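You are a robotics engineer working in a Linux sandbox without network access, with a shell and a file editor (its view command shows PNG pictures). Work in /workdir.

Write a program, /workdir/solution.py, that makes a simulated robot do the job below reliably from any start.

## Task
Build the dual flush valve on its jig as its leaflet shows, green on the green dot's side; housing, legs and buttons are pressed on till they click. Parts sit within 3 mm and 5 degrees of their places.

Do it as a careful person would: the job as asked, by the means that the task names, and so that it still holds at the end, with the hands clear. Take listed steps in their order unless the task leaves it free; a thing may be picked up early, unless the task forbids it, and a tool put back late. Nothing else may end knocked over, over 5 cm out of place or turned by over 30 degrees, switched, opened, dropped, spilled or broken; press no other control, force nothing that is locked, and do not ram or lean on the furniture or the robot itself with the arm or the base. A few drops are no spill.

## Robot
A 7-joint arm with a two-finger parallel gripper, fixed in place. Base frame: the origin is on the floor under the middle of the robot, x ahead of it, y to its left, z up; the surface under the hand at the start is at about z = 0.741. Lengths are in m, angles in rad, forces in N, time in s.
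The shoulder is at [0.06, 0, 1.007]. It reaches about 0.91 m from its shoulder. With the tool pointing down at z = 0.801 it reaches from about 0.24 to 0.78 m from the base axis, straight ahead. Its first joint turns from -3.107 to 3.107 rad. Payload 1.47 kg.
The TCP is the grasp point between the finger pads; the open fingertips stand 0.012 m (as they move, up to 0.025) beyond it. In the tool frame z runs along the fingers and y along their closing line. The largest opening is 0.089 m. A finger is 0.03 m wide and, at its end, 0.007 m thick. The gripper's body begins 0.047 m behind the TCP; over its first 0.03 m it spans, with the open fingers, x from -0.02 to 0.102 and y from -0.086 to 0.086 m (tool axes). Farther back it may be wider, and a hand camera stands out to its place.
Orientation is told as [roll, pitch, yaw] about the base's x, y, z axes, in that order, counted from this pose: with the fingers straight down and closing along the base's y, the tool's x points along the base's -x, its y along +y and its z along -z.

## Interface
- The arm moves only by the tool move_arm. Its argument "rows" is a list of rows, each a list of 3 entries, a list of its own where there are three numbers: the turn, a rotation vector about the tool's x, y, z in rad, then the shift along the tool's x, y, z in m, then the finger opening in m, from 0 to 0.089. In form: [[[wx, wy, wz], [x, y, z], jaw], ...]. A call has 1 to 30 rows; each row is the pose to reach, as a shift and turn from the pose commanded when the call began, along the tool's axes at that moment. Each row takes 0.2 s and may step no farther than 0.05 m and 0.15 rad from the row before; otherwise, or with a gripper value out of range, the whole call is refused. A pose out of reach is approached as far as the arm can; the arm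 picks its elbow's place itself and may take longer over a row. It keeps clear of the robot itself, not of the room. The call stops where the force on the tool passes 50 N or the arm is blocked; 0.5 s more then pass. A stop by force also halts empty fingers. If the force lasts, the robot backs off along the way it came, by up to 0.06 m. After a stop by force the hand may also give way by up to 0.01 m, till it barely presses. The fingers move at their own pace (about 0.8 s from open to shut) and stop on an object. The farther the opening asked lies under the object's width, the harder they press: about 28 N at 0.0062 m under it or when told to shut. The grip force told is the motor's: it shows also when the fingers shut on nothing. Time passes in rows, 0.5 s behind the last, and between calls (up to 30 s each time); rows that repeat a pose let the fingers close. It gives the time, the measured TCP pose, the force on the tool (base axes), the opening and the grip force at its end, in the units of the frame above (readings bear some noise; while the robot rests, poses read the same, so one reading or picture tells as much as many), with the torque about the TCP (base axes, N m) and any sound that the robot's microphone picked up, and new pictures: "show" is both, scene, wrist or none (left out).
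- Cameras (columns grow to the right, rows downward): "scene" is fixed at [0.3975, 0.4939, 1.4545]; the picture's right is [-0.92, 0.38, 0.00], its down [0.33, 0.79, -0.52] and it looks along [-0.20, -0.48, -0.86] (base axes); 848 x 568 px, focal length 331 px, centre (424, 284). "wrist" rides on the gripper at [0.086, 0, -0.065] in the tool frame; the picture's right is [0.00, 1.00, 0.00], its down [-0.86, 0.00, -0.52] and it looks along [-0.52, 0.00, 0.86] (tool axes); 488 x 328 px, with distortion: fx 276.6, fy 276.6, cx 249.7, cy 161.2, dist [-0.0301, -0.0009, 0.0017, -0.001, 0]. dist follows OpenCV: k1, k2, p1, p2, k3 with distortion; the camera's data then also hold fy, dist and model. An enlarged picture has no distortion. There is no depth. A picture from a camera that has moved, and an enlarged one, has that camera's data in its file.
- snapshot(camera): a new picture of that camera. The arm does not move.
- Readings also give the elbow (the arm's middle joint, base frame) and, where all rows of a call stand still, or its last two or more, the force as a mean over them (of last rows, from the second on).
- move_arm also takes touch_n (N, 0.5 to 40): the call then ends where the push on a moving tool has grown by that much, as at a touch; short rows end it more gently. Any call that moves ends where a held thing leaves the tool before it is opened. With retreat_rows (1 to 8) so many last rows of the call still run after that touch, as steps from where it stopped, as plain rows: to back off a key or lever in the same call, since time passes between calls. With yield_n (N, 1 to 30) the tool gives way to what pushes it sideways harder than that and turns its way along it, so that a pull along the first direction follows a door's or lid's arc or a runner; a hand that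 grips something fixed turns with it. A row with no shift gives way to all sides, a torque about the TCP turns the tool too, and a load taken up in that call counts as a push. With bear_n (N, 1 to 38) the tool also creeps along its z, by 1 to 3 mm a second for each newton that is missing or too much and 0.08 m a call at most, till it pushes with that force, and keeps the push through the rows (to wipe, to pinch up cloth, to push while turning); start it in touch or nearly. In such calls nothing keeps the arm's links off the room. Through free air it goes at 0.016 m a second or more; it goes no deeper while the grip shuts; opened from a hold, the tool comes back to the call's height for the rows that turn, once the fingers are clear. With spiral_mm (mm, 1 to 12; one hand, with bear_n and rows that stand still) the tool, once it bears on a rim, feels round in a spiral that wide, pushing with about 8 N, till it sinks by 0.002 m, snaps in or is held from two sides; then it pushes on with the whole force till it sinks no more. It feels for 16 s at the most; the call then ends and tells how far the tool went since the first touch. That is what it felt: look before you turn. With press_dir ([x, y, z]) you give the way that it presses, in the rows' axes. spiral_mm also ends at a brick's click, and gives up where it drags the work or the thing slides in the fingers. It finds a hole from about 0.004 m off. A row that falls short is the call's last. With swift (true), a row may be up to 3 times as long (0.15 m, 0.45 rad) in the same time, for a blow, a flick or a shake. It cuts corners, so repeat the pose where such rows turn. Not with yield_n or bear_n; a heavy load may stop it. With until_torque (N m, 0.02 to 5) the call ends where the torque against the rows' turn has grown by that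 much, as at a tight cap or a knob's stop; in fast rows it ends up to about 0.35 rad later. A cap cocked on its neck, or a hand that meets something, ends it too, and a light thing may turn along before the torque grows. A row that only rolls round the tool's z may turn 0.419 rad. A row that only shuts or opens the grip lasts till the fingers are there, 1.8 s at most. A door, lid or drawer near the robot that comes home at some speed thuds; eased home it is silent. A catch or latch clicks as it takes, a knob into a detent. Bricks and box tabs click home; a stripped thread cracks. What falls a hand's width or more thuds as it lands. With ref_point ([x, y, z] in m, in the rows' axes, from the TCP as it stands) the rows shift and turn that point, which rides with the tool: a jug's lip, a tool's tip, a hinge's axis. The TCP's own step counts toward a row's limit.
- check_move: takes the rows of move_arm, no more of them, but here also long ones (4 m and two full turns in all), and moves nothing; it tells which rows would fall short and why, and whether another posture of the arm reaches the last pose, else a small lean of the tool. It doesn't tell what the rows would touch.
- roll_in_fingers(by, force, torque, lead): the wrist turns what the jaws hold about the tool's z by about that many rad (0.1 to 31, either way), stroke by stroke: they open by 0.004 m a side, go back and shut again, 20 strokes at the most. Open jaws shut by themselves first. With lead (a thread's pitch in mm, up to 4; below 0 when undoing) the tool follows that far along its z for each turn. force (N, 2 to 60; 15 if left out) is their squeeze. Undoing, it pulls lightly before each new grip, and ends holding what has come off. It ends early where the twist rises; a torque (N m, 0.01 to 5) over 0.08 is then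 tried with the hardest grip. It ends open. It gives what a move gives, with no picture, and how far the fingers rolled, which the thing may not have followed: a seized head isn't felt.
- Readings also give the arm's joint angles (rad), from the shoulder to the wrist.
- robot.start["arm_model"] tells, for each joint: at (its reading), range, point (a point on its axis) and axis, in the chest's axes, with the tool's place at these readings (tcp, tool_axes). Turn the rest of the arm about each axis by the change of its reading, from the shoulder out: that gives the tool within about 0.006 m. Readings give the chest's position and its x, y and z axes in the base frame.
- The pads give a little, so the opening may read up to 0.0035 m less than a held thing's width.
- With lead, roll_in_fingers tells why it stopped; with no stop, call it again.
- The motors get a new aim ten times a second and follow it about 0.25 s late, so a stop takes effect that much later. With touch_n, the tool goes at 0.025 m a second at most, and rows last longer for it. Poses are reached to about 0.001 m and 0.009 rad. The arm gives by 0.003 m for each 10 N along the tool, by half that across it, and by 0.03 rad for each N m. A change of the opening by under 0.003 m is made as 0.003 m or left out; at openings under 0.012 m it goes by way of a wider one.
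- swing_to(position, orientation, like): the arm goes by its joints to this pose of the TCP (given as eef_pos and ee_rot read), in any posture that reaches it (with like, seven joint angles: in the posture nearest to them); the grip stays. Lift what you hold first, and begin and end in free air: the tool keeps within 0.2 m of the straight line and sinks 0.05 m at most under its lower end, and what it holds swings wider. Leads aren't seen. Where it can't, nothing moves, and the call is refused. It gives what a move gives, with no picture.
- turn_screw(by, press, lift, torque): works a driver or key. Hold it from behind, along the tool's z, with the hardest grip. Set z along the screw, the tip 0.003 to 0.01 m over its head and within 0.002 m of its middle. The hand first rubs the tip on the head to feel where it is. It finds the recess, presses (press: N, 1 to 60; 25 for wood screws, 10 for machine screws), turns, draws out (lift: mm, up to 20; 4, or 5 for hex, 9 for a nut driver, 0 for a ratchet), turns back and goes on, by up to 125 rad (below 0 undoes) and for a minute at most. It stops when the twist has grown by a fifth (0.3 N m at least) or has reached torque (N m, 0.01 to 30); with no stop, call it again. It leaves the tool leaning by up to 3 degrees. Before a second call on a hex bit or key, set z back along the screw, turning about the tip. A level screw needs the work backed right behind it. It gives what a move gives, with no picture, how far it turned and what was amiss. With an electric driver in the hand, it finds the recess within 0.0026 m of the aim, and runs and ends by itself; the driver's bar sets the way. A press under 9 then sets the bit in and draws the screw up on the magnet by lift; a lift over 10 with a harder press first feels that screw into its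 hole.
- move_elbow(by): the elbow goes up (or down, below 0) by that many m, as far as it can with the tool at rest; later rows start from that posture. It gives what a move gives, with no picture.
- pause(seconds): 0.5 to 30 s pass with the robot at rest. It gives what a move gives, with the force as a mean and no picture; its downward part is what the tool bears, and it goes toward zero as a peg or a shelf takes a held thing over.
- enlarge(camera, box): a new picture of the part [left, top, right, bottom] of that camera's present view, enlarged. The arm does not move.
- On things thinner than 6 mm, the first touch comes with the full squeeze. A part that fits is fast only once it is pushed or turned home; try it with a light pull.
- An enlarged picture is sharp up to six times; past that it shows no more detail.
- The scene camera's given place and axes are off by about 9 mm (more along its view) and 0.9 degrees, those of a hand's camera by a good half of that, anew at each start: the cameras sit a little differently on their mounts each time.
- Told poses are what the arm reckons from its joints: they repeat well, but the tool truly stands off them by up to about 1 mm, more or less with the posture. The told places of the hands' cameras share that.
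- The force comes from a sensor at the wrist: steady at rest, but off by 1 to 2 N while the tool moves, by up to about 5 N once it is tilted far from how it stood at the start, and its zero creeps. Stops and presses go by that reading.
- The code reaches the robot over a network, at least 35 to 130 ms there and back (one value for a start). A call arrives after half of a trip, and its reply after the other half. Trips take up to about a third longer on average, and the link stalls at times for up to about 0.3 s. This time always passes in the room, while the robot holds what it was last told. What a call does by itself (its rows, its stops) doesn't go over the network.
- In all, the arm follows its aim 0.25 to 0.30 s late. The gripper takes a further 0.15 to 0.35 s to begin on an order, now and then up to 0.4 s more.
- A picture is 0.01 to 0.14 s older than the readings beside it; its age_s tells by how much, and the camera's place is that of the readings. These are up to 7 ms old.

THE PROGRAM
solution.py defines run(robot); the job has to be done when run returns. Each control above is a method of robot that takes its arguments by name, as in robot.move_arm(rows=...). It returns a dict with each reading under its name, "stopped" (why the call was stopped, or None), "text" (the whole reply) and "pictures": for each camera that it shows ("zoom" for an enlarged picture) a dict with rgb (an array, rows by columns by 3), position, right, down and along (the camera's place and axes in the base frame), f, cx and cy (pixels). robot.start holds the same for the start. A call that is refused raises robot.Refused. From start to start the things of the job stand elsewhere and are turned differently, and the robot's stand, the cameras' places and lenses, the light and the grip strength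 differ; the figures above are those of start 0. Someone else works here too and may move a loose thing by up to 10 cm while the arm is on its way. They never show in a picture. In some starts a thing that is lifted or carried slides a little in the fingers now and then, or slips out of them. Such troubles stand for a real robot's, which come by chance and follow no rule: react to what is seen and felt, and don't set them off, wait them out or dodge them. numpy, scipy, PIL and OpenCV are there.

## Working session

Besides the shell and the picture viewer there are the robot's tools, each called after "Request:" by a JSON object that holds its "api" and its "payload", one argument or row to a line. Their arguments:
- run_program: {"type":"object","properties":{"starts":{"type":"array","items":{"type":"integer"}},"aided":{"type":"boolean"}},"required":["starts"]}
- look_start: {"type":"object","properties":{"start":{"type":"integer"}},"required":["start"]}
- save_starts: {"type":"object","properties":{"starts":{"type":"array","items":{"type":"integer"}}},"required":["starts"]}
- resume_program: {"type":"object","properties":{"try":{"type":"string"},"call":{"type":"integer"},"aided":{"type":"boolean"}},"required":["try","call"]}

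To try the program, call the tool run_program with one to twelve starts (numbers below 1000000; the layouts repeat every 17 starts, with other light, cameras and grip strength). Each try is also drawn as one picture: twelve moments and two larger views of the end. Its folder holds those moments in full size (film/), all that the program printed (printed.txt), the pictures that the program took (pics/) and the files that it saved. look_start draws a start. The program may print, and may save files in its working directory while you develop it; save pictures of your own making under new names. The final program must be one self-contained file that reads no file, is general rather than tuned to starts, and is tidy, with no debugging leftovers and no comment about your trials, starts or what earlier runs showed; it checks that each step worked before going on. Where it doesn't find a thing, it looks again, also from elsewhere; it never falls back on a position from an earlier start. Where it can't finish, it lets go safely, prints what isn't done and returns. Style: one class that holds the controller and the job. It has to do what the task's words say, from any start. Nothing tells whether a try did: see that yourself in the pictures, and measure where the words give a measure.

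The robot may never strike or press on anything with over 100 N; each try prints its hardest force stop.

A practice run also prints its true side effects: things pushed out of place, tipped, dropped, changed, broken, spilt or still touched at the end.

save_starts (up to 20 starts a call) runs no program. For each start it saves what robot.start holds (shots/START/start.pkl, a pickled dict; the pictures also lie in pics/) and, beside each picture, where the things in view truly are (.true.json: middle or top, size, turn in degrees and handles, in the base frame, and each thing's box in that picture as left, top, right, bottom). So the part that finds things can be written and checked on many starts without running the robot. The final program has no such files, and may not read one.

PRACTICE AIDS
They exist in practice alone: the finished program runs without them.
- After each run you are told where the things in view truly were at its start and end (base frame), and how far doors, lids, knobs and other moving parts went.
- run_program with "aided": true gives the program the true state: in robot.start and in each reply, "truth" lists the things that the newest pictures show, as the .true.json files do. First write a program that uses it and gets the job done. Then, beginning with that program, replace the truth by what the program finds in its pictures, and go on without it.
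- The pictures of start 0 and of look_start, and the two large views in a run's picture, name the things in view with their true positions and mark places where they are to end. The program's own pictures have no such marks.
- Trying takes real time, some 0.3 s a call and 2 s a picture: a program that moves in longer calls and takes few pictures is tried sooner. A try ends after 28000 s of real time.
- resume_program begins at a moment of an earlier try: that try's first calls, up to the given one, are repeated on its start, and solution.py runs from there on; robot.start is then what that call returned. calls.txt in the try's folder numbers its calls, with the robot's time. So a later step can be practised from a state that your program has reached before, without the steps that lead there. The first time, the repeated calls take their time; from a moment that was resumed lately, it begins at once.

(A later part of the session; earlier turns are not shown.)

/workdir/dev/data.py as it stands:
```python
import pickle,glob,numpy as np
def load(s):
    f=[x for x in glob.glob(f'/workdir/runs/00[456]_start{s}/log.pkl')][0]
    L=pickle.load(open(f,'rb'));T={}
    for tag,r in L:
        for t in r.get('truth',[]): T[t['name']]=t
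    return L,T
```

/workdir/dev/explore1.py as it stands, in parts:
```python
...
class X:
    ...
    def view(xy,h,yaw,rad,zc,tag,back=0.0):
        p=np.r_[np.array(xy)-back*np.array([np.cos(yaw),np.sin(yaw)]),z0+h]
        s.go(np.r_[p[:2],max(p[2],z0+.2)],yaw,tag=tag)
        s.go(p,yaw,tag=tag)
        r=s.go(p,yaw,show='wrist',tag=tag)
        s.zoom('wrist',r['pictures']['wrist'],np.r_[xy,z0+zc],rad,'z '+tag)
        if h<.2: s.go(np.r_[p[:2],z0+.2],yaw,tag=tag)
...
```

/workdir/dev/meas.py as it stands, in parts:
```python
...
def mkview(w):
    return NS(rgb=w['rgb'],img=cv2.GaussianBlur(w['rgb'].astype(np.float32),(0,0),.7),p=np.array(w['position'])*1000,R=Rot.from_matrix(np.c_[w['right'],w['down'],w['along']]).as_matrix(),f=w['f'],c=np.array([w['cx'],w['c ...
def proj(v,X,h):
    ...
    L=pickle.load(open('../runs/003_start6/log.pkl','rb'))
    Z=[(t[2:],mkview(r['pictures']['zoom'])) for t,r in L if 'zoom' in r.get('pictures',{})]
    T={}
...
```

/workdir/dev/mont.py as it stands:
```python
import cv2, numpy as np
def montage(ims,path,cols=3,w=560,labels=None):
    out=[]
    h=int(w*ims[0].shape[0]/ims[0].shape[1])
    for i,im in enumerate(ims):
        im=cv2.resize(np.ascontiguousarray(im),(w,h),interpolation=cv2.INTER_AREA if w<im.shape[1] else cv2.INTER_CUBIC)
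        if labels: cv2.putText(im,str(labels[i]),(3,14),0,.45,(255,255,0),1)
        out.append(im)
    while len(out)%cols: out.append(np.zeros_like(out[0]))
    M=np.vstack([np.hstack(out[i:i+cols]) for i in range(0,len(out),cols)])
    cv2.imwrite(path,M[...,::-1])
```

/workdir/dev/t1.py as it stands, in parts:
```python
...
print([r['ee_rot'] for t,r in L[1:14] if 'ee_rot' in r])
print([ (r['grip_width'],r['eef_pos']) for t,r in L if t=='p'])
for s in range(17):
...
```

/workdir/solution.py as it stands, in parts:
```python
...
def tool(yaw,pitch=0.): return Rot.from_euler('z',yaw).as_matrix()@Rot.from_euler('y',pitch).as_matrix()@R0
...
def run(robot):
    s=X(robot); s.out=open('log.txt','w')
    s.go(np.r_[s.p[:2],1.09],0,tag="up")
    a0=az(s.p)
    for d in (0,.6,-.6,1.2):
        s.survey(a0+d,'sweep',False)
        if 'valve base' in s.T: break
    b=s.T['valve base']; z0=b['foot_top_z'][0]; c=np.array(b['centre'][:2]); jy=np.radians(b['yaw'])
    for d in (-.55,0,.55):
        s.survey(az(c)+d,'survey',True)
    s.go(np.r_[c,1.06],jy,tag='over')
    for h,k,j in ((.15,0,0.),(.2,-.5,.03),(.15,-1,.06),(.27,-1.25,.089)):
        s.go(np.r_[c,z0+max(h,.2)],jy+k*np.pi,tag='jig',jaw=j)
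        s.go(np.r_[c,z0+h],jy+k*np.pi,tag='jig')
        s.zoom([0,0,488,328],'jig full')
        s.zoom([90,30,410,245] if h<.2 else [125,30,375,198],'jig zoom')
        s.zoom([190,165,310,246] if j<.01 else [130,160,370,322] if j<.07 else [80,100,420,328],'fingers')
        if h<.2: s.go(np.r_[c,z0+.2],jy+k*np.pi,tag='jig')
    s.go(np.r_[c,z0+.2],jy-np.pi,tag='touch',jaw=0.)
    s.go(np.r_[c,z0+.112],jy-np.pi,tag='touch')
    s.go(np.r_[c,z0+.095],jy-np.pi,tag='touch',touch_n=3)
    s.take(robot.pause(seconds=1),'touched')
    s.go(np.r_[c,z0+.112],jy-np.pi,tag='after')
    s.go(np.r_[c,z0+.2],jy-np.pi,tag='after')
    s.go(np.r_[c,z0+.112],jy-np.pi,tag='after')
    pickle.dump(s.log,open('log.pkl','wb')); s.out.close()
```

```bash
cd /workdir
mkdir -p src; cat > src/1_head.py <<'E'
"""Builds the dual flush valve on its jig, in the order of its leaflet.

Things are found and measured by fitting edge models to the hand camera's pictures.
Lengths are in mm, angles in rad, and poses are 4 x 4 matrices.
"""
from itertools import product
from types import SimpleNamespace as Record

import cv2
import numpy as np
from numpy.linalg import inv, norm
from scipy import fft, ndimage
from scipy.spatial.transform import Rotation


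# ---------------------------------------------------------------- geometry

def rigid(shift=(0, 0, 0), turn=(0, 0, 0)):
    pose = np.eye(4)
    pose[:3, :3] = Rotation.from_rotvec(turn).as_matrix()
    pose[:3, 3] = shift
    return pose


def upright(place, yaw=0.0):
    return rigid(place, (0, 0, yaw))


def carry(pose, points):
    return np.asarray(points, float) @ pose[:3, :3].T + pose[:3, 3]


def twist(pose):
    """The shift and the rotation vector of a pose, as six numbers."""
    return np.r_[pose[:3, 3], Rotation.from_matrix(pose[:3, :3]).as_rotvec()]


def raised(pose, by):
    return rigid((0, 0, by)) @ pose


def yaw_of(pose):
    """The heading of a pose, told by its y axis."""
    return np.arctan2(-pose[0, 1], pose[1, 1])


def wrap(angle):
    return (angle + np.pi) % (2 * np.pi) - np.pi


def unit(vectors):
    return vectors / np.maximum(norm(vectors, axis=-1, keepdims=True), 1e-9)


def circle(x, y, z, radius, count):
    angles = np.linspace(0, 2 * np.pi, count, endpoint=False)
    return np.c_[x + radius * np.cos(angles), y + radius * np.sin(angles), np.full(count, z)]


def rectangle(half_x, half_y, z):
    corners = [(-half_x, -half_y, z), (half_x, -half_y, z), (half_x, half_y, z), (-half_x, half_y, z)]
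    return list(zip(corners, corners[1:] + corners[:1]))


E
cat > src/2_shapes.py <<'E'
# ---------------------------------------------------------------- shapes

def shape(rings=(), lines=(), posts=(), boxes=(), spots=None, mirror=False):
    """A thing in its own frame, with z up from its foot.

    rings (x, y, z, radius) and lines (from, to) are its edges; posts (x, y, radius, low, high) and
    boxes (low corner, high corner) its body; spots are points by their colour. The flanks of a
    mirror-bright thing show its surroundings and give no edges.
    """
    return Record(rings=rings, lines=lines, posts=posts, boxes=boxes, spots=spots or {}, mirror=mirror)


def rod_shape(radius, colour):
    return shape(rings=[(0, 0, 71.8, radius), (0, 0, 1.2, radius)], posts=[(0, 0, radius, 1.2, 71.8)],
                 spots={colour: [(0, 0, z) for z in (30, 40, 50, 60, 70)]})


def button_shape(radius, colour):
    return shape(rings=[(0, 0, 24, radius - 1.5), (0, 0, 24.2, 0.45 * radius), (0, 0, 22.4, radius)],
                 posts=[(0, 0, radius, 0, 22.4)], mirror=True,
                 spots={colour: circle(0, 0, 24, 0.15 * radius, 5)})


SHAPES = {
    "jig": shape(
        rings=[(-58, -51, 30.3, 7), (58, -51, 30.3, 7), (0, 0, 39, 54), (0, 0, 44, 20.6), (0, 0, 44, 23.7),
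               (-43, 0, 57, 4.9), (43, 0, 57, 4.9), (-43, 0, 57.6, 9), (43, 0, 57.6, 9), (0, 0, 78, 5)],
        lines=rectangle(75, 65, 29.5),
        posts=[(0, 0, 54, 30, 39), (-43, 0, 9, 40, 57), (43, 0, 9, 40, 57), (0, 0, 5, 40, 78)],
        boxes=[((-75, -65, 0), (75, 65, 29.5))],
        spots={"green": circle(-58, -51, 30, 3, 5), "blue": circle(58, -51, 30, 3, 5),
               "white": circle(0, 0, 40, 31, 12)}),
    "block": shape(
        lines=rectangle(90, 20, 23), boxes=[((-90, -20, 0), (90, 20, 23))],
        spots={"wood": [(x, y, 23) for x in (-80, -46, 0, 46, 80) for y in (-13, 13)]}),
    "seal ring": shape(
        rings=[(0, 0, 7.3, 20), (0, 0, 8, 8.9), (0, 0, 0.7, 20)], posts=[(0, 0, 20, 0.7, 7.3)],
        spots={"red": circle(0, 0, 8, 14.5, 8)}),
    "plunger": shape(
        rings=[(0, 0, 83.6, 11), (0, 0, 85, 5.55), (0, 0, 4, 20)],
        posts=[(0, 0, 20, 0, 4), (0, 0, 11, 4, 83.6)],
        spots={"white": np.r_[circle(0, 0, 85, 8, 6), circle(0, 0, 4, 16, 6)]}),
    "float": shape(
        rings=[(0, 0, 29.1, 21), (0, 0, 28.5, 11.6), (0, 0, 1, 21)], posts=[(0, 0, 21, 1, 28.5)],
        spots={"yellow": circle(0, 0, 30, 16.5, 8)}),
    "ring weight": shape(
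        rings=[(0, 0, 12, 16.4), (0, 0, 12, 12.9)], posts=[(0, 0, 17, 0, 11.4)], mirror=True,
        spots={"grey": circle(0, 0, 12, 14.6, 8)}),
    "housing": shape(
        rings=[(0, 0, 64.1, 28), (0, 0, 64.4, 11.7), (0, 0, 0.5, 28)], posts=[(0, 0, 28, 0.5, 64.1)],
        spots={"grey": circle(0, 0, 65, 20, 8)}),
    "leg": shape(
        rings=[(0, 0, 118.3, 4.6), (0, 0, 105, 7), (0, 0, 18.5, 9), (0, 0, 15.5, 9), (0, 0, 1.5, 4.5)],
        posts=[(0, 0, 4.5, 1.5, 15), (0, 0, 9, 15.5, 18.5), (0, 0, 7, 19, 105), (0, 0, 4.6, 106, 118.3)],
        spots={"white": [(0, 0, z) for z in (50, 70, 90, 110, 119)]}),
    "bridge": shape(
        rings=[(-43, 0, 16, 5.05), (43, 0, 16, 5.05), (-18, 0, 16, 4.5), (18, 0, 16, 3.5),
               (-30, -11, 16.2, 4), (30, -11, 16.2, 4)],
        lines=rectangle(56, 18, 16), boxes=[((-56, -18, 0), (56, 18, 16))],
        spots={"green": circle(-30, -11, 16, 1, 5), "blue": circle(30, -11, 16, 1, 5)}),
    "green rod": rod_shape(4, "green"),
    "blue rod": rod_shape(3, "blue"),
    "bezel": shape(
        rings=[(-18, 0, 13, 14.5), (18, 0, 13, 11), (-18, 0, 3, 4.6), (18, 0, 3, 3.6)],
        lines=rectangle(37, 19, 13), boxes=[((-37, -19, 0), (37, 19, 3))], mirror=True,
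        spots={"grey": [(x, y, 13) for x in (-32, 2, 32) for y in (-14, 14)]}),
    "green button": button_shape(13.5, "green"),
    "blue button": button_shape(10, "blue"),
}

# Bounds of log(red / green) and log(blue / green) in a white-balanced picture.
COLOURS = {
    "red": ((0.55, 9), (-9, 0.3)), "yellow": ((0, 0.45), (-9, -0.6)), "wood": ((0.08, 0.6), (-1, -0.15)),
    "green": ((-9, -0.3), (-9, -0.3)), "blue": ((-9, -0.12), (0.25, 9)),
    "white": ((-0.13, 0.13), (-0.16, 0.16)), "grey": ((-0.19, 0.2), (-0.2, 0.3)),
}


def fingertip(opening):
    """How far the fingertips stand beyond the TCP; they swing on links."""
    return np.sqrt(54.7 ** 2 - (opening / 2 - 9.5) ** 2) - 29.7


def hand_shape(opening):
    """The fingers, their links, the gripper's body and the camera, in the tool frame."""
    half, tip = opening / 2, fingertip(opening)
    side = [((-16, half, tip - 42), (16, half + 7.5, tip)),
            ((-13, half + 5, tip - 50), (13, half + 16, tip - 20)),
            ((-18, half, -70), (18, half + 25, tip - 42)),
            ((-15, half, -110), (15, max(half + 44, 56), tip - 58))]
    other_side = [((low[0], -high[1], low[2]), (high[0], -low[1], high[2])) for low, high in side]
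    body = [((-24, -52, -75), (24, 52, -47)), ((-58, -55, -290), (45, 55, -75))]
    return shape(boxes=side + other_side + body)


E
cat > src/3_vision.py <<'E'
# ---------------------------------------------------------------- vision

def make_view(picture):
    """A distortion-free picture with the camera's told pose; `pose` takes the calibrated one."""
    told = rigid(1000 * np.asarray(picture["position"]))
    told[:3, :3] = Rotation.from_matrix(np.c_[picture["right"], picture["down"], picture["along"]]).as_matrix()
    rgb = cv2.GaussianBlur(picture["rgb"].astype(np.float32), (0, 0), 0.7)
    image = 20 * np.sqrt(rgb + 10)
    grain = np.percentile(norm(np.diff(image, axis=1), axis=2), 40)
    return Record(rgb=rgb, image=image, grain=max(grain, 0.6), told=told, pose=told, f=picture["f"],
                  centre=np.array([picture["cx"], picture["cy"]]) - 0.5, blockers=[])


def project(view, points):
    local = carry(inv(view.pose), points)
    return local[..., :2] / np.maximum(local[..., 2:], 1) * view.f + view.centre


def in_picture(view, points):
    pixels = project(view, points)
    return ((pixels > 3) & (pixels < np.array(view.rgb.shape[1::-1]) - 4)).all(-1)


def sample(image, pixels):
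    return cv2.remap(image, pixels.astype(np.float32), None, cv2.INTER_CUBIC, borderMode=cv2.BORDER_REPLICATE)


def edge_points(form, eye=None, pitch=1.5):
    """Points and tangents of a shape's edges; given an eye, also of its flanks' outline."""
    points, tangents, lines = [], [], list(form.lines)
    for x, y, z, radius in form.rings:
        ring = circle(x, y, z, radius, max(24, int(2 * np.pi * radius / pitch)))
        points.append(ring)
        tangents.append(np.cross((0, 0, 1), ring - (x, y, z)) / radius)
    for x, y, radius, low, high in form.posts if eye is not None and not form.mirror else ():
        away = np.hypot(eye[0] - x, eye[1] - y)
        if high - low > 10 and away > radius + 10:
            for sign in (-1, 1):
                angle = np.arctan2(eye[1] - y, eye[0] - x) + sign * np.arccos(radius / away)
                at = (x + radius * np.cos(angle), y + radius * np.sin(angle))
                lines.append(((*at, low), (*at, high)))
    for start, end in np.array(lines, float):
        count = max(3, int(norm(end - start) / pitch))
        points.append(np.linspace(start, end, count + 2)[1:-1])
        tangents.append(np.tile(unit(end - start), (count, 1)))
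    return np.vstack(points), np.vstack(tangents)


def hidden(form, pose, points, eye, margin):
    """Which points lie behind or in a shape's body, grown by margin, as seen from the eye."""
    points, eye = carry(inv(pose), points), carry(inv(pose), eye)
    rays = eye - points + 1e-9
    result = np.zeros(len(points), bool)
    for low, high in form.boxes:
        cuts = np.sort([(np.subtract(low, margin) - points) / rays, (np.add(high, margin) - points) / rays], axis=0)
        result |= np.maximum(cuts[0].max(1), 0) < np.minimum(cuts[1].min(1), 1)
    for x, y, radius, low, high in form.posts:
        offsets, flat = points[:, :2] - (x, y), (rays[:, :2] ** 2).sum(1)
        middle = -(offsets * rays[:, :2]).sum(1) / flat
        half = np.sqrt(np.maximum(middle ** 2 - ((offsets ** 2).sum(1) - (radius + margin) ** 2) / flat, 0))
        cuts = np.sort((np.array([[low - margin], [high + margin]]) - points[:, 2]) / rays[:, 2], axis=0)
        result |= np.maximum(np.maximum(cuts[0], middle - half), 0) < np.minimum(np.minimum(cuts[1], middle + half), 1)
    return result


def in_sight(view, points, others=()):
    seen = in_picture(view, points)
    for form, pose in [*view.blockers, *others]:
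        seen &= ~hidden(form, pose, points, view.pose[:3, 3], 1.0)
    return seen


def edge_profiles(view, form, pose, reach, others=()):
    """The picture's contrast across each visible edge point, out to reach on either side."""
    eye = view.pose[:3, 3]
    points, tangents = edge_points(form, carry(inv(pose), eye))
    points, tangents = carry(pose, points), tangents @ pose[:3, :3].T
    facing = ~hidden(form, pose, points, eye, -0.3)
    seen = facing & in_sight(view, points, others)
    if seen.sum() < 8:
        return None
    points, tangents = points[seen], tangents[seen]
    normals = unit(np.cross(tangents, points - eye))
    pixel = np.median((points - eye) @ view.pose[:3, 2]) / view.f
    count = int(2 * reach / pixel) + 6
    offsets = np.arange(-count, count + 1) * pixel / 2
    across = points[:, None] + offsets[:, None] * normals[:, None]
    strips = sum(sample(view.image, project(view, across + step * pixel * tangents[:, None])) for step in (-1, 0, 1))
    contrast = norm(strips[:, 2:] - strips[:, :-2], axis=2) / (3 * view.grain)
    return Record(points=points, normals=normals, offsets=offsets[1:-1], contrast=contrast, pixel=pixel,
                  share=seen.sum() / facing.sum())


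def nearest_edges(profiles, window):
    """For each edge point: the offset of the likeliest edge in the picture, and the trust in it."""
    before, peak, after = profiles.contrast[:, :-2], profiles.contrast[:, 1:-1], profiles.contrast[:, 2:]
    offsets = profiles.offsets[1:-1] + profiles.pixel / 4 * np.clip(
        (after - before) / np.maximum(2 * peak - before - after, 1e-6), -1, 1)
    window = max(window, 0.8 * profiles.pixel)
    trust = ((peak >= before) & (peak > after)) * peak ** 2 / (peak ** 2 + 12) * np.exp(-(offsets / window) ** 2 / 2)
    best = np.arange(len(trust)), trust.argmax(1)
    return offsets[best], trust[best]


def leverage(profiles, frame):
    """How far each edge point moves across its edge for each shift and turn of the frame."""
    points, normals = carry(inv(frame), profiles.points), profiles.normals @ frame[:3, :3]
    return np.c_[normals, np.cross(points, normals)]


def nudged(pose, frame, change):
    return frame @ rigid(change[:3], change[3:]) @ inv(frame) @ pose


def coarse_change(view, form, pose, frame, spans, others):
    """The change of pose within +-spans at which the edges meet the most contrast."""
    first = edge_profiles(view, form, pose, 0, others)
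    if first is None:
        return np.zeros(6)
    levers = leverage(first, frame)
    profiles = edge_profiles(view, form, pose, (np.abs(levers) @ spans).max(), others)
    counts = np.minimum(np.abs(levers).max(0) * spans / max(0.35, 0.7 * first.pixel), 14).astype(int)
    changes = np.array(list(product(*(np.arange(-n, n + 1) / max(n, 1) * s for n, s in zip(counts, spans)))))
    strength = ndimage.gaussian_filter1d(profiles.contrast / (profiles.contrast + 8), 0.4 / first.pixel, axis=1)
    scores = np.zeros(len(changes))
    for lever, row in zip(levers, strength):
        scores += row[np.rint(changes @ lever * 2 / first.pixel).astype(int) + len(row) // 2]
    return changes[np.argmax(scores * (1 - 0.03 * ((changes / (spans + 1e-9)) ** 2).sum(1)))]


def fit(views, form, pose, spans, spreads, frame=None, others=()):
    """Fits a shape to pictures.

    The search covers +-spans and is then refined, held to the first guess by the spreads; both are
    shifts and turns of the frame. Gives the pose, the share of the visible edges that the pictures
    bear out (support) and the share of the edges that is visible.
    """
    frame = pose if frame is None else frame
    total = coarse_change(views[0], form, pose, frame, np.array(spans, float), others)
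    prior = np.diag(1 / np.maximum(spreads, 1e-5) ** 2)
    support = share = 0.0
    for window in (0.8, 0.6, 0.4, 0.3, 0.3):
        moved, moved_frame = nudged(pose, frame, total), nudged(frame, frame, total)
        found = [p for p in (edge_profiles(view, form, moved, 2 * window, others) for view in views) if p]
        if not found:
            return Record(pose=pose, support=0.0, share=0.0)
        normal, right, trusts = prior.copy(), -prior @ total, []
        for profiles in found:
            offsets, trust = nearest_edges(profiles, window)
            levers = leverage(profiles, moved_frame)
            weighted = levers.T * trust / (0.2 + profiles.pixel) ** 2
            normal += weighted @ levers
            right += weighted @ offsets
            trusts.append(trust)
        total = total + np.linalg.solve(normal, right)
        support, share = np.concatenate(trusts).mean(), max(p.share for p in found)
    return Record(pose=nudged(pose, frame, total), support=support, share=share)


def spot_colours(view, points, others=()):
    points = points[in_sight(view, points, others)]
    return sample(view.rgb, project(view, points)[None])[0] + 4 if len(points) else None


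def colours_agree(view, form, pose, white, others=()):
    for colour, points in form.spots.items():
        rgb = spot_colours(view, carry(pose, points), others)
        if rgb is not None:
            red, green, blue = np.log(np.maximum(rgb, 1) / white).T
            tints = np.median(red - green), np.median(blue - green)
            if not all(low <= tint <= high for tint, (low, high) in zip(tints, COLOURS[colour])):
                return False
    return True


def proposals(view, form, foot, yaws, count, cell=1.25):
    """Likely upright poses of a shape at a given height: its level edges are correlated with the picture."""
    rows, columns = view.rgb.shape[:2]
    corners = np.c_[(np.array(list(product((0, columns), (0, rows)))) - view.centre) / view.f, np.ones(4)]
    rays, eye = corners @ view.pose[:3, :3].T, view.pose[:3, 3]
    ground = upright((*eye[:2], foot), np.arctan2(view.pose[1, 0], view.pose[0, 0]))
    seen = np.clip(carry(inv(ground), eye + rays * (foot - eye[2]) / np.minimum(rays[:, 2:], -0.1)), -480, 480)
    axes = [low + cell * np.arange(fft.next_fast_len(int((high - low) / cell) + 2))
            for low, high in zip(seen.min(0)[:2], seen.max(0)[:2])]
    x, y = np.meshgrid(*axes)
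    points, tangents = edge_points(form, pitch=cell)
    on_top = ~hidden(form, np.eye(4), points, (0, 0, 1e5), 0.0) | (points[:, 2] > 2)
    points, tangents = points[on_top], tangents[on_top]
    levels, spectra = np.round(points[:, 2] / 4), {}
    for level in np.unique(levels):
        plane = carry(ground, np.dstack([x, y, np.full(x.shape, points[levels == level, 2].mean())]))
        flat = sample(view.image, project(view, plane))
        field = ((np.gradient(flat, axis=1) + 1j * np.gradient(flat, axis=0)) ** 2).sum(2)
        spectra[level] = fft.fft2(field / (np.abs(field) + (7 * view.grain) ** 2) * in_picture(view, plane))
    best, best_yaw = np.zeros(x.shape), np.zeros(x.shape)
    for yaw in yaws:
        cells = np.rint(carry(upright((0, 0, 0), yaw), points) / cell).astype(int)
        slants = -((tangents[:, 0] + 1j * tangents[:, 1]) * np.exp(1j * yaw)) ** 2 / len(points)
        spectrum = 0
        for level, picture in spectra.items():
            template, at = np.zeros(x.shape, np.complex64), levels == level
            np.add.at(template, (cells[at, 1] % x.shape[0], cells[at, 0] % x.shape[1]), slants[at])
            spectrum = spectrum + picture * np.conj(fft.fft2(template))
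        score = fft.ifft2(spectrum).real
        best_yaw[score > best] = yaw
        best = np.maximum(best, score)
    peaks = np.flatnonzero((best == ndimage.maximum_filter(best, 13)) & (best > 0.18))
    peaks = peaks[np.argsort(-best.flat[peaks])[:count]]
    return [ground @ upright((x.flat[i], y.flat[i], 0), best_yaw.flat[i]) for i in peaks]


E
cat > dev/core.py <<'E'
import glob
exec(compile(''.join(open(f).read() for f in sorted(glob.glob('/workdir/src/[0-9]_*.py'))),'core_all','exec'))
np.set_printoptions(precision=2,suppress=True,linewidth=170)
def draw(view,items,scale=1):
    im=cv2.resize(np.clip(view.rgb,0,255).astype(np.uint8),None,fx=scale,fy=scale,interpolation=cv2.INTER_CUBIC)
    for form,pose,*o in items:
        p=edge_profiles(view,form,pose,0,*o)
        if p:
            for u in (project(view,p.points)+.5)*scale-.5: cv2.circle(im,tuple(np.rint(u).astype(int)),0 if scale<2 else 1,(255,0,255),-1)
    return im
E
cd dev; cat > t3.py <<'E'
from core import *
from data import load
import time,pickle,sys
J=SHAPES['jig'];out={}
for s in range(17):
    L,T=load(s);V=[];last=None;M=[]
    for tag,r in L:
        if 'eef_pos' in r: last=r
        if 'zoom' in r.get('pictures',{}):
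            v=make_view(r['pictures']['zoom']);v.tag=tag;v.jaw=last['grip_width']*1000
            v.tool=rigid(np.array(last['eef_pos'])*1000);v.tool[:3,:3]=Rotation.from_euler('xyz',last['ee_rot']).as_matrix()@np.diag([-1,1,-1])
            M.append(twist(inv(v.tool)@v.told));V.append(v)
    m=np.mean(M,0);mount=rigid(m[:3],m[3:])
    for v in V: v.tool=v.told@inv(mount);v.blockers=[(hand_shape(v.jaw),v.tool)]
    v=[v for v in V if v.tag=='survey full'][1]
    t0=time.time()
    C=[fit([v],J,p@upright((0,0,0),k),(3,3,15,0,0,.06),(9,9,15,0,0,1)) for p in proposals(v,J,740,np.arange(0,np.pi,.1),2,1.6) for k in (0,np.pi)]
    C.sort(key=lambda c:-c.support);t1=time.time()-t0
    pose=C[0].pose;fix=np.eye(4)
    Z=[v for v in V if v.tag=='jig zoom']+[v]
    for it in range(2):
        N=np.diag(1/np.r_[[6.]*3,[.015]*3,[50]*3,.003,.003,1]**2);b=np.zeros(12);sup=[];res=[]
        for v in Z:
            v.pose=v.told@fix
            f=fit([v],J,pose,(12,12,12,0,0,0) if it==0 else (0,)*6,(20,20,20,.05,.05,.05));sup.append(f.support)
            p=edge_profiles(v,J,f.pose,1);d,w=nearest_edges(p,.3)
            d=d+((p.points-carry(pose@inv(f.pose),p.points))*p.normals).sum(1);res.append(np.sqrt((w*d*d).sum()/w.sum()))
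            A=np.c_[-leverage(p,v.pose),leverage(p,pose)];W=A.T*w/(.2+p.pixel)**2
            N+=W@A;b+=W@d
        x=np.linalg.solve(N,b);fix=fix@rigid(x[:3],x[3:6]);pose=pose@rigid(x[6:9],x[9:])
    b=T['valve base']
    print(s,'%.1fs'%t1,np.array([c.support for c in C]),'fix',twist(fix)*[1,1,1,1e3,1e3,1e3],'err',pose[:3,3]-np.r_[b['centre'][:2],b['foot_top_z'][0]]*1000,pose[:2,2]*1e3,'%.2f'%min(sup),np.array(res[:4]))
    out[s]=(mount,fix,pose)
pickle.dump(out,open('cal.pkl','wb'))
print(m)
E
python3 t3.py
```

```text
0 0.7s [0.81 0.78 0.42 0.42] fix [ 0.6  -0.98 10.54 -2.65  3.05  2.74] err [-0.28 -0.47 -2.69] [-2.06  0.68] 0.72 [0.21 0.21 0.22 0.3 ]
1 0.6s [0.79 0.76 0.38 0.37] fix [-4.82  4.79 -3.23 -2.36 -0.8   8.43] err [ 0.46 -0.28 -0.36] [-0.6  -0.88] 0.70 [0.25 0.21 0.24 0.27]
2 0.7s [0.77 0.74 0.33 0.33] fix [ -3.62   2.62  -1.34   6.08  -2.41 -17.98] err [-0.88  0.58 -1.28] [ 2.05 -4.18] 0.67 [0.24 0.3  0.34 0.37]
3 0.7s [0.77 0.73 0.29 0.29] fix [ 3.51  0.75 -0.71 -2.15  1.84  0.95] err [ 0.05 -0.66 -1.61] [0.35 1.82] 0.70 [0.26 0.27 0.27 0.35]
4 0.7s [0.68 0.65 0.31 0.26] fix [ 1.75  1.52  8.69 -1.9  -2.7   0.06] err [ 0.65 -0.39  1.86] [-3.6  -2.46] 0.58 [0.29 0.29 0.27 0.34]
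5 0.7s [0.79 0.76 0.33 0.32] fix [-1.13  0.35 -6.02 -0.85  0.88 -5.64] err [ 0.95  0.15 -0.26] [-1.46 -1.69] 0.70 [0.22 0.22 0.22 0.34]
6 0.7s [0.74 0.7  0.32 0.32] fix [ 0.31 -2.34  0.19  6.39  2.18 -2.51] err [ 0.06  0.31 -0.08] [ 2.   -0.95] 0.68 [0.24 0.22 0.26 0.39]
7 0.6s [0.79 0.76] fix [ -5.09  -2.33 -12.36 -10.71  -2.23  -4.67] err [-1.36  0.37 -5.13] [ 3.32 -3.18] 0.48 [0.46 0.38 0.34 0.4 ]
8 0.7s [0.84 0.8  0.27 0.27] fix [-0.26 -1.65 10.27 -2.44  3.25 -8.76] err [-0.56  0.07 -2.17] [ 1.97 -3.03] 0.72 [0.23 0.22 0.25 0.27]
9 0.7s [0.76 0.72 0.32 0.31] fix [-4.74  3.66 -9.98 -1.43 -6.23  0.58] err [-0.1  -1.09 -1.92] [1.42 1.55] 0.73 [0.32 0.32 0.31 0.49]
10 0.7s [0.77 0.73 0.47 0.47] fix [ 0.29 -1.49 -2.75  0.51 -3.79 10.56] err [ 0.31 -1.01 -2.6 ] [-0.35  1.26] 0.70 [0.23 0.22 0.27 0.36]
11 0.7s [0.79 0.76 0.31 0.31] fix [  2.89 -11.49  -2.44 -10.56   0.32 -15.91] err [ 0.76 -1.38 -9.96] [-3.77  1.19] 0.44 [0.78 0.41 0.6  0.55]
12 0.7s [0.79 0.75 0.48 0.47] fix [ -3.49  -2.57  -5.71 -16.61   0.43  -7.3 ] err [-0.51  0.08 -1.59] [ 1.36 -1.12] 0.70 [0.26 0.23 0.29 0.35]
13 0.7s [0.67 0.65 0.26 0.26] fix [  1.34  -2.82   5.01  -1.37  13.08 -17.  ] err [-1.2   0.65  0.4 ] [ 2.85 -6.54] 0.60 [0.32 0.31 0.28 0.39]
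14 0.7s [0.85 0.82 0.26 0.26] fix [-0.85  0.86  4.94 -1.4   5.72  5.67] err [0.66 1.18 0.2 ] [-2.23 -5.09] 0.76 [0.2  0.22 0.21 0.24]
15 0.5s [0.67 0.64] fix [ 0.22  1.64 -0.56 -7.95 -5.43 -3.94] err [-0.73 -0.74 -1.27] [ 1.86 -1.01] 0.65 [0.24 0.24 0.23 0.28]
16 0.7s [0.79 0.75 0.32 0.32] fix [ -3.36  -0.11   1.88   3.56  -2.72 -10.24] err [-0.05 -0.2  -0.87] [-0.71 -1.83] 0.74 [0.2  0.2  0.21 0.25]
[ 86.17   0.66 -64.97  -0.43  -0.43   1.53]
```

```bash
cd /workdir/dev; cat >> data.py <<'E'
def views(s):
    import core as c
    L,T=load(s);V=[];last=None;M=[]
    for tag,r in L:
        if 'eef_pos' in r: last=r
        if 'zoom' in r.get('pictures',{}):
            v=c.make_view(r['pictures']['zoom']);v.tag=tag;v.jaw=last['grip_width']*1000
            v.tool=c.rigid(np.array(last['eef_pos'])*1000);v.tool[:3,:3]=c.Rotation.from_euler('xyz',last['ee_rot']).as_matrix()@np.diag([-1,1,-1])
            V.append(v)
    mount,fix,pose=pickle.load(open('/workdir/dev/cal.pkl','rb'))[s]
    for v in V: v.tool=v.told@c.inv(mount);v.blockers=[(c.hand_shape(v.jaw),v.tool)];v.pose=v.told@fix
    return V,T,pose,L
E
cat >> core.py <<'E'
def model_residuals(form,obs,win=.5):
    "obs: list of (view,pose[,others])"
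    import copy
    for ring in form.rings:
        f=copy.copy(form);f.rings=[ring];f.lines=[];f.mirror=True;A=[];D=[];W=[]
        for v,pose,*o in obs:
            p=edge_profiles(v,f,pose,2*win,*o)
            if not p: continue
            d,w=nearest_edges(p,win);n=p.normals@pose[:3,:3];P=carry(inv(pose),p.points)-ring[:3]
            A.append(np.c_[n,(unit(P)*n).sum(1)]);D.append(d);W.append(w)
        if not A: print(ring,'unseen');continue
        A,D,W=np.vstack(A),np.concatenate(D),np.concatenate(W)
        x=np.linalg.solve((A.T*W)@A+np.eye(4)*.5,(A.T*W)@D)
        print(ring,'->',np.array(ring)+x,'w %.2f rms %.2f'%(W.mean(),np.sqrt((W*(D-A@x)**2).sum()/W.sum())))
    for line in form.lines:
        f=copy.copy(form);f.rings=[];f.lines=[line];f.mirror=True;A=[];D=[];W=[]
        for v,pose,*o in obs:
            p=edge_profiles(v,f,pose,2*win,*o)
            if not p: continue
            d,w=nearest_edges(p,win);A.append(p.normals@pose[:3,:3]);D.append(d);W.append(w)
        if not A: print(line,'unseen');continue
        A,D,W=np.vstack(A),np.concatenate(D),np.concatenate(W)
        x=np.linalg.solve((A.T*W)@A+np.eye(3)*.5,(A.T*W)@D)
        print(np.array(line).ravel(),'shift',x,'w %.2f rms %.2f'%(W.mean(),np.sqrt((W*(D-A@x)**2).sum()/W.sum())))
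E
cat > t4.py <<'E'
from core import *
from data import *
from mont import montage
J=SHAPES['jig'];obs=[];ims=[];acc={}
for s in (0,1,3,5,6,8,10,12,14,15,16):
    V,T,pose,L=views(s)
    obs+=[(v,fit([v],J,pose,(0,)*6,(5,5,5,.03,.03,.03)).pose) for v in V if v.tag=='jig zoom']
    tz=[r['eef_pos'][2] for t,r in L if t=='touched'][0]*1000-24.2-80
    for k,v in enumerate([v for v in V if v.tag=='fingers']):
        if s==1: continue
        v.pose=raised(v.pose,tz-pose[2,3]);half=v.jaw/2
        for sg in (-1,1):
            y,z=np.meshgrid(np.arange(-10,25,.1),np.arange(8,-32,-.1))
            acc.setdefault(k,[]).append(sample(v.rgb,project(v,carry(v.tool,np.dstack([15+0*y,sg*(half+y),fingertip(v.jaw)+z])))))
model_residuals(J,obs)
for k in acc:
    im=(255*(np.median(acc[k],0)/255)**.55).astype(np.uint8)
    im[80::50,::4]=255;im[::4,0::50]=255;ims.append(im)
montage(ims,'a.png',4,350)
E
python3 t4.py
```

```text
(-58, -51, 30.3, 7) -> [-58.02 -50.12  30.39   7.  ] w 0.52 rms 0.15
(58, -51, 30.3, 7) -> [ 58.09 -50.15  30.5    7.04] w 0.59 rms 0.10
(0, 0, 39, 54) -> [ 0.05 -0.02 39.21 54.17] w 0.84 rms 0.15
(0, 0, 44, 20.6) -> [ 0.01 -0.02 43.94 20.69] w 0.86 rms 0.17
(0, 0, 44, 23.7) -> [ 0.01 -0.11 43.95 23.75] w 0.80 rms 0.22
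(-43, 0, 57, 4.9) -> [-43.01   0.05  57.04   4.86] w 0.97 rms 0.10
(43, 0, 57, 4.9) -> [43.02  0.1  57.29  4.86] w 0.95 rms 0.11
(-43, 0, 57.6, 9) -> [-43.07  -0.02  57.92   9.04] w 0.86 rms 0.18
(43, 0, 57.6, 9) -> [43.08 -0.06 58.    9.01] w 0.82 rms 0.19
(0, 0, 78, 5) -> [ 0.01  0.05 78.01  5.03] w 0.79 rms 0.19
[-75.  -65.   29.5  75.  -65.   29.5] shift [-0.    0.22  0.22] w 0.86 rms 0.13
[ 75.  -65.   29.5  75.   65.   29.5] shift [-0.26  0.   -0.13] w 0.66 rms 0.19
[ 75.   65.   29.5 -75.   65.   29.5] shift [ 0.   -0.06 -0.37] w 0.75 rms 0.17
[-75.   65.   29.5 -75.  -65.   29.5] shift [ 0.24  0.   -0.16] w 0.42 rms 0.35
```

View /workdir/dev/a.png

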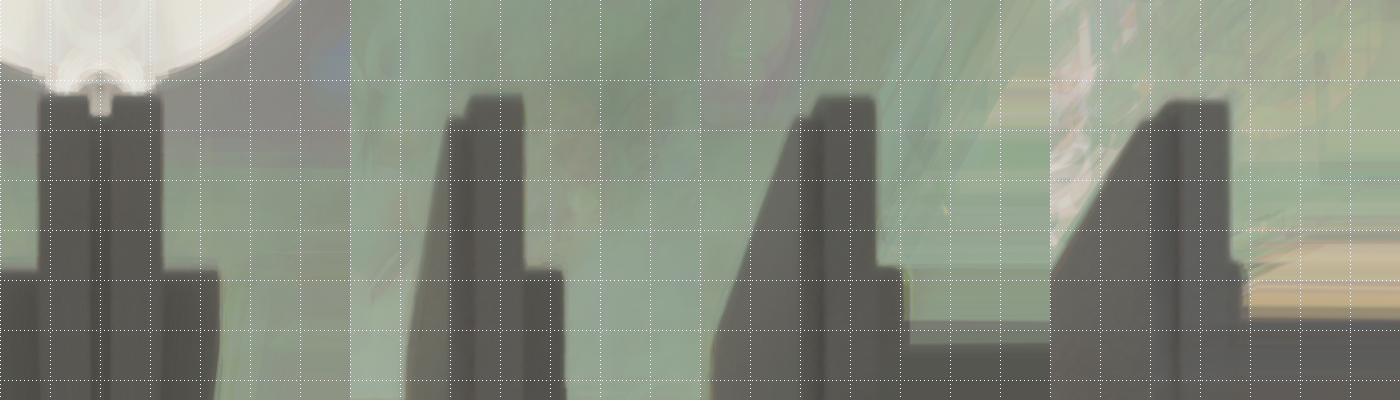

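```bash
cd /workdir; python3 - <<'E'
p='src/2_shapes.py';s=open(p).read()
s=s.replace('''rings=[(-58, -51, 30.3, 7), (58, -51, 30.3, 7), (0, 0, 39, 54), (0, 0, 44, 20.6), (0, 0, 44, 23.7),
               (-43, 0, 57, 4.9), (43, 0, 57, 4.9), (-43, 0, 57.6, 9), (43, 0, 57.6, 9), (0, 0, 78, 5)],
        lines=rectangle(75, 65, 29.5),''','''rings=[(-58, -50, 30.4, 7), (58, -50, 30.4, 7), (0, 0, 39.2, 54.15), (0, 0, 44, 20.7), (0, 0, 44, 23.75),
               (-43, 0, 57.2, 4.85), (43, 0, 57.2, 4.85), (-43, 0, 58, 9), (43, 0, 58, 9), (0, 0, 78, 5)],
        lines=rectangle(74.8, 64.8, 29.4),''').replace('-51, 30, 3','-50, 30, 3')
s=s.replace('''def hand_shape(''','''def finger_edges(opening):
    """The fingertips' edges as the hand camera sees them, in the tool frame."""
    half, tip = opening / 2, fingertip(opening)
    lines = np.array([((16, half + 2, tip - 2.9), (16, half + 7, tip - 2.9)),
                      ((16, half + 7.05, tip - 3), (16, half + 7.05, tip - 19)),
                      ((12, half, tip - 2), (-12, half, tip - 2)),
                      ((-15, half, tip - 5), (-15, half, tip - 22))])
    return shape(lines=[*lines, *(lines * (1, -1, 1))])


def hand_shape(''')
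open(p,'w').write(s)
E
cd dev; cat > t5.py <<'E'
from core import *
from data import *
O={1:[],2:[]}
for s in (0,3,4,5,6,8,10,12,14,15,16):
    V,T,pose,L=views(s)
    tz=[r['eef_pos'][2] for t,r in L if t=='touched'][0]*1000-24.2-80
    for k,v in enumerate([v for v in V if v.tag=='fingers']):
        v.pose=raised(v.pose,tz-pose[2,3]);v.blockers=[]
        if k in O: O[k].append((v,v.tool))
for k,w in ((1,30),(2,60)): model_residuals(finger_edges(w),O[k],1)
E
python3 t5.py
```

```text
[[16.   17.   21.82]
 [16.   22.   21.82]] unseen
[16.   22.05 21.72 16.   22.05  5.72] shift [-0.13 -0.17 -0.  ] w 0.96 rms 0.16
[ 12.    15.    22.72 -12.    15.    22.72] shift [ 0.   -0.12  0.24] w 0.96 rms 0.14
[-15.    15.    19.72 -15.    15.     2.72] shift [-0.18 -0.11  0.  ] w 0.92 rms 0.20
[[ 16.   -17.    21.82]
 [ 16.   -22.    21.82]] unseen
[ 16.   -22.05  21.72  16.   -22.05   5.72] shift [-0.22 -0.24 -0.  ] w 0.96 rms 0.14
[ 12.   -15.    22.72 -12.   -15.    22.72] shift [ 0.   -0.2   0.27] w 0.96 rms 0.16
[-15.   -15.    19.72 -15.   -15.     2.72] shift [-0.04 -0.24 -0.  ] w 0.90 rms 0.22
[[16.   32.   18.11]
 [16.   37.   18.11]] unseen
[16.   37.05 18.01 16.   37.05  2.01] shift [-0.11 -0.15  0.  ] w 0.97 rms 0.16
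[ 12.    30.    19.01 -12.    30.    19.01] shift [-0.   -0.07  0.32] w 0.97 rms 0.12
[-15.    30.    16.01 -15.    30.    -0.99] shift [-0.07  0.04  0.  ] w 0.98 rms 0.15
[[ 16.   -32.    18.11]
 [ 16.   -37.    18.11]] unseen
[ 16.   -37.05  18.01  16.   -37.05   2.01] shift [-0.12 -0.26  0.  ] w 0.96 rms 0.18
[ 12.   -30.    19.01 -12.   -30.    19.01] shift [ 0.   -0.32  0.5 ] w 0.98 rms 0.14
[-15.   -30.    16.01 -15.   -30.    -0.99] shift [-0.08 -0.38  0.  ] w 0.91 rms 0.22
```

```bash
cd /workdir; sed -i 's/tip - 2.9/tip - 2.75/g; s/half, tip - 2)/half, tip - 1.7)/g' src/2_shapes.py
cat >> src/3_vision.py <<'E'
def detect(view, name, table, white, count=4):
    """The fits of an upright thing that a picture bears out in outline and colour, best first."""
    form = SHAPES[name]
    length = max((abs(start[0]) for start, _ in form.lines), default=0)
    yaws, halves = (np.arange(0, np.pi, 4 / length), (0, np.pi)) if length else ([0], [0])
    height, turn = (15 if name == "jig" else 0), (4 / length if length else 0)
    fits = [fit([view], form, pose @ upright((0, 0, 0), half), (3, 3, height, 0, 0, turn), (9, 9, height, 0, 0, 9 * turn))
            for pose in proposals(view, form, table, yaws, count) for half in halves]
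    fits = [f for f in fits if f.support > 0.4 and f.share > 0.6 and colours_agree(view, form, f.pose, white)]
    return sorted(fits, key=lambda f: -f.support)


def solve_mount(jig, jig_views, finger_views):
    """One step towards the camera's true place on the hand, and the jig's pose, from pictures of both."""
    normal = np.diag(1 / np.array([8, 8, 8, 0.015, 0.015, 0.015, 50, 50, 50, 0.001, 0.001, 1]) ** 2)
    right, supports = np.zeros(12), []
    for view, form, pose in [(v, SHAPES["jig"], jig) for v in jig_views] + [
            (v, finger_edges(v.opening), v.tool) for v in finger_views]:
        seen = fit([view], form, pose, (6, 6, 6, 0, 0, 0), (20, 20, 20, 0.03, 0.03, 0.03))
        supports.append(seen.support)
        if seen.support > 0.5:
            profiles = edge_profiles(view, form, seen.pose, 1)
            offsets, trust = nearest_edges(profiles, 0.3)
            offsets += ((profiles.points - carry(pose @ inv(seen.pose), profiles.points)) * profiles.normals).sum(1)
            levers = np.c_[-leverage(profiles, view.pose), leverage(profiles, jig) * (pose is jig)]
            weighted = levers.T * trust / (0.2 + profiles.pixel) ** 2 * (0.2 if pose is jig else 1)
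            normal += weighted @ levers
            right += weighted @ offsets
    step = np.linalg.solve(normal, right)
    return rigid(step[:3], step[3:6]), jig @ rigid(step[6:9], step[9:]), supports


E
cd dev; cat > t6.py <<'E'
from core import *
from data import *
import time
cal=pickle.load(open('cal.pkl','rb'));J=SHAPES['jig']
for s in range(17):
    V,T,pose,L=views(s);fix=np.eye(4)
    F=[v for v in V if v.tag=='fingers'][1:3]
    for v in F: v.blockers=[]
    for v in V: v.pose=v.told
    v=F[0];p=v.tool
    for span in (18,6):
        f=fit([v],finger_edges(v.jaw),p,(span,span,span,0,0,0),(20,20,20,0,0,0));p=f.pose
    fix=inv(v.told)@v.tool@inv(p)@v.told;f0=twist(fix)[:3]
    for v in V: v.pose=v.told@fix;v.opening=v.jaw
    sv=[v for v in V if v.tag=='survey full'][1]
    pose=detect(sv,'jig',740,np.ones(3),2)
    if not pose: print(s,'nojig');pose=cal[s][2]
    else: pose=pose[0].pose
    for it in range(3):
        st,pose,sup=solve_mount(pose,[v for v in V if v.tag=='jig zoom']+[sv],F);fix=fix@st
        for v in V: v.pose=v.told@fix
    b=T['valve base'];tz=[r['eef_pos'][2] for t,r in L if t=='touched'][0]*1000-24.2-80
    white=np.median(spot_colours(sv,carry(pose,J.spots['white'])),0)
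    print(s,f0.round(1),'fix',(twist(fix)*[1,1,1,1e3,1e3,1e3]).round(1),'err',(pose[:3,3]-np.r_[b['centre'][:2],b['foot_top_z'][0]]*1000).round(1),'tz %.2f'%(pose[2,3]-tz),(pose[:2,2]*1e3).round(1),'%.2f'%min(sup),white.round())
    cal[s]=(cal[s][0],fix,pose)
pickle.dump(cal,open('cal.pkl','wb'))
E
python3 t6.py
```

```text
0 [1.  0.5 8.8] fix [ 0.8  0.5  9.  -0.4  2.6  1.5] err [-0.3 -0.5 -0.8] tz -0.29 [-1.6  0.6] 0.82 [191. 184. 169.]
1 [-5.   4.9 -3.4] fix [-5.1  4.6 -3.2 -2.9  1.7  2.5] err [ 0.5 -0.4 -0.5] tz -0.49 [-1.   0.8] 0.78 [238. 232. 216.]
2 [-3.5  2.5 -2.5] fix [ -3.6   3.4  -2.3   6.7  -3.1 -14.7] err [-0.9  0.3 -0.3] tz -0.31 [ 1. -0.] 0.76 [255. 240. 221.]
3 [ 3.8  2.  -2.2] fix [ 3.6  2.  -2.  -0.2  1.9 -0.4] err [ 0.1 -0.7 -0.1] tz -0.15 [0.1 1.4] 0.81 [228. 229. 216.]
4 [1.8 0.5 9.4] fix [ 2.1  0.3 10.1 -3.5 -3.8 -2.5] err [ 0.6 -0.4  0.2] tz -0.11 [-1.5 -0.5] 0.70 [247. 234. 218.]
5 [-0.6  0.3 -5.8] fix [-0.8  0.1 -5.7 -1.1  0.2 -7.8] err [ 1.   0.  -0.6] tz -0.46 [-1.   0.3] 0.79 [240. 215. 190.]
6 [ 1.  -2.7 -0.3] fix [ 0.7 -1.9 -0.1  7.4  0.9 -3.9] err [0.1 0.2 0.3] tz -0.17 [ 1.8 -0.3] 0.76 [202. 208. 198.]
7 [-2.5  0.8 -1.7] fix [ -4.8   1.8 -16.5  -2.7  -3.5  -5.3] err [-1.3  0.3 -0.7] tz -0.94 [1.9 0.2] 0.76 [219. 204. 181.]
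8 [0.6 0.1 8.6] fix [ -0.2   0.1   8.7   0.5   3.8 -11.8] err [-0.5 -0.2 -0.2] tz -0.01 [ 0.9 -0.3] 0.80 [217. 203. 181.]
9 [ -5.7   4.9 -11.4] fix [ -4.9   4.9 -11.3   0.4  -6.    1.6] err [-0.1 -1.2 -0.3] tz -0.40 [0.3 2. ] 0.78 [259. 249. 219.]
10 [-0.5 -0.2 -4.9] fix [ 0.3  0.2 -4.7  3.3 -3.7  9.7] err [ 0.4 -1.2 -0.6] tz -0.47 [-1.2  2.2] 0.73 [235. 230. 215.]
11 [ 2.4 -4.  -9.3] fix [ 2.2 -3.1 -9.7  7.8  2.6  2. ] err [ 1.  -1.4 -1.3] tz -0.89 [-1.2  1.9] 0.77 [192. 178. 157.]
12 [-2.9  0.2 -7.4] fix [ -3.1  -1.5  -6.5 -14.7  -0.8  -9.2] err [-0.5 -0.  -0.5] tz -0.63 [0.6 0.2] 0.79 [252. 244. 226.]
13 [ 3.  -2.8  5. ] fix [ 1.5 -2.9  5.  -1.9 10.8 -7.2] err [-1.2  0.5  0.3] tz -0.32 [ 1.3 -2. ] 0.71 [212. 206. 191.]
14 [-0.2  1.1  4.8] fix [-0.6  1.1  4.8 -1.1  5.2  4.5] err [0.7 1.  0.5] tz -0.11 [-1.7 -2.2] 0.85 [198. 193. 177.]
15 [-0.4  2.7 -1.6] fix [ 0.2  1.9 -1.2 -8.  -5.3 -3.4] err [-0.7 -0.9 -0.8] tz -0.51 [0.8 0.9] 0.69 [214. 193. 182.]
16 [-3.2 -0.3  1.6] fix [ -3.2   0.2   1.4   3.8  -3.1 -10.7] err [-0.1 -0.3 -0.3] tz -0.53 [-0.2 -0.2] 0.81 [188. 168. 146.]
```

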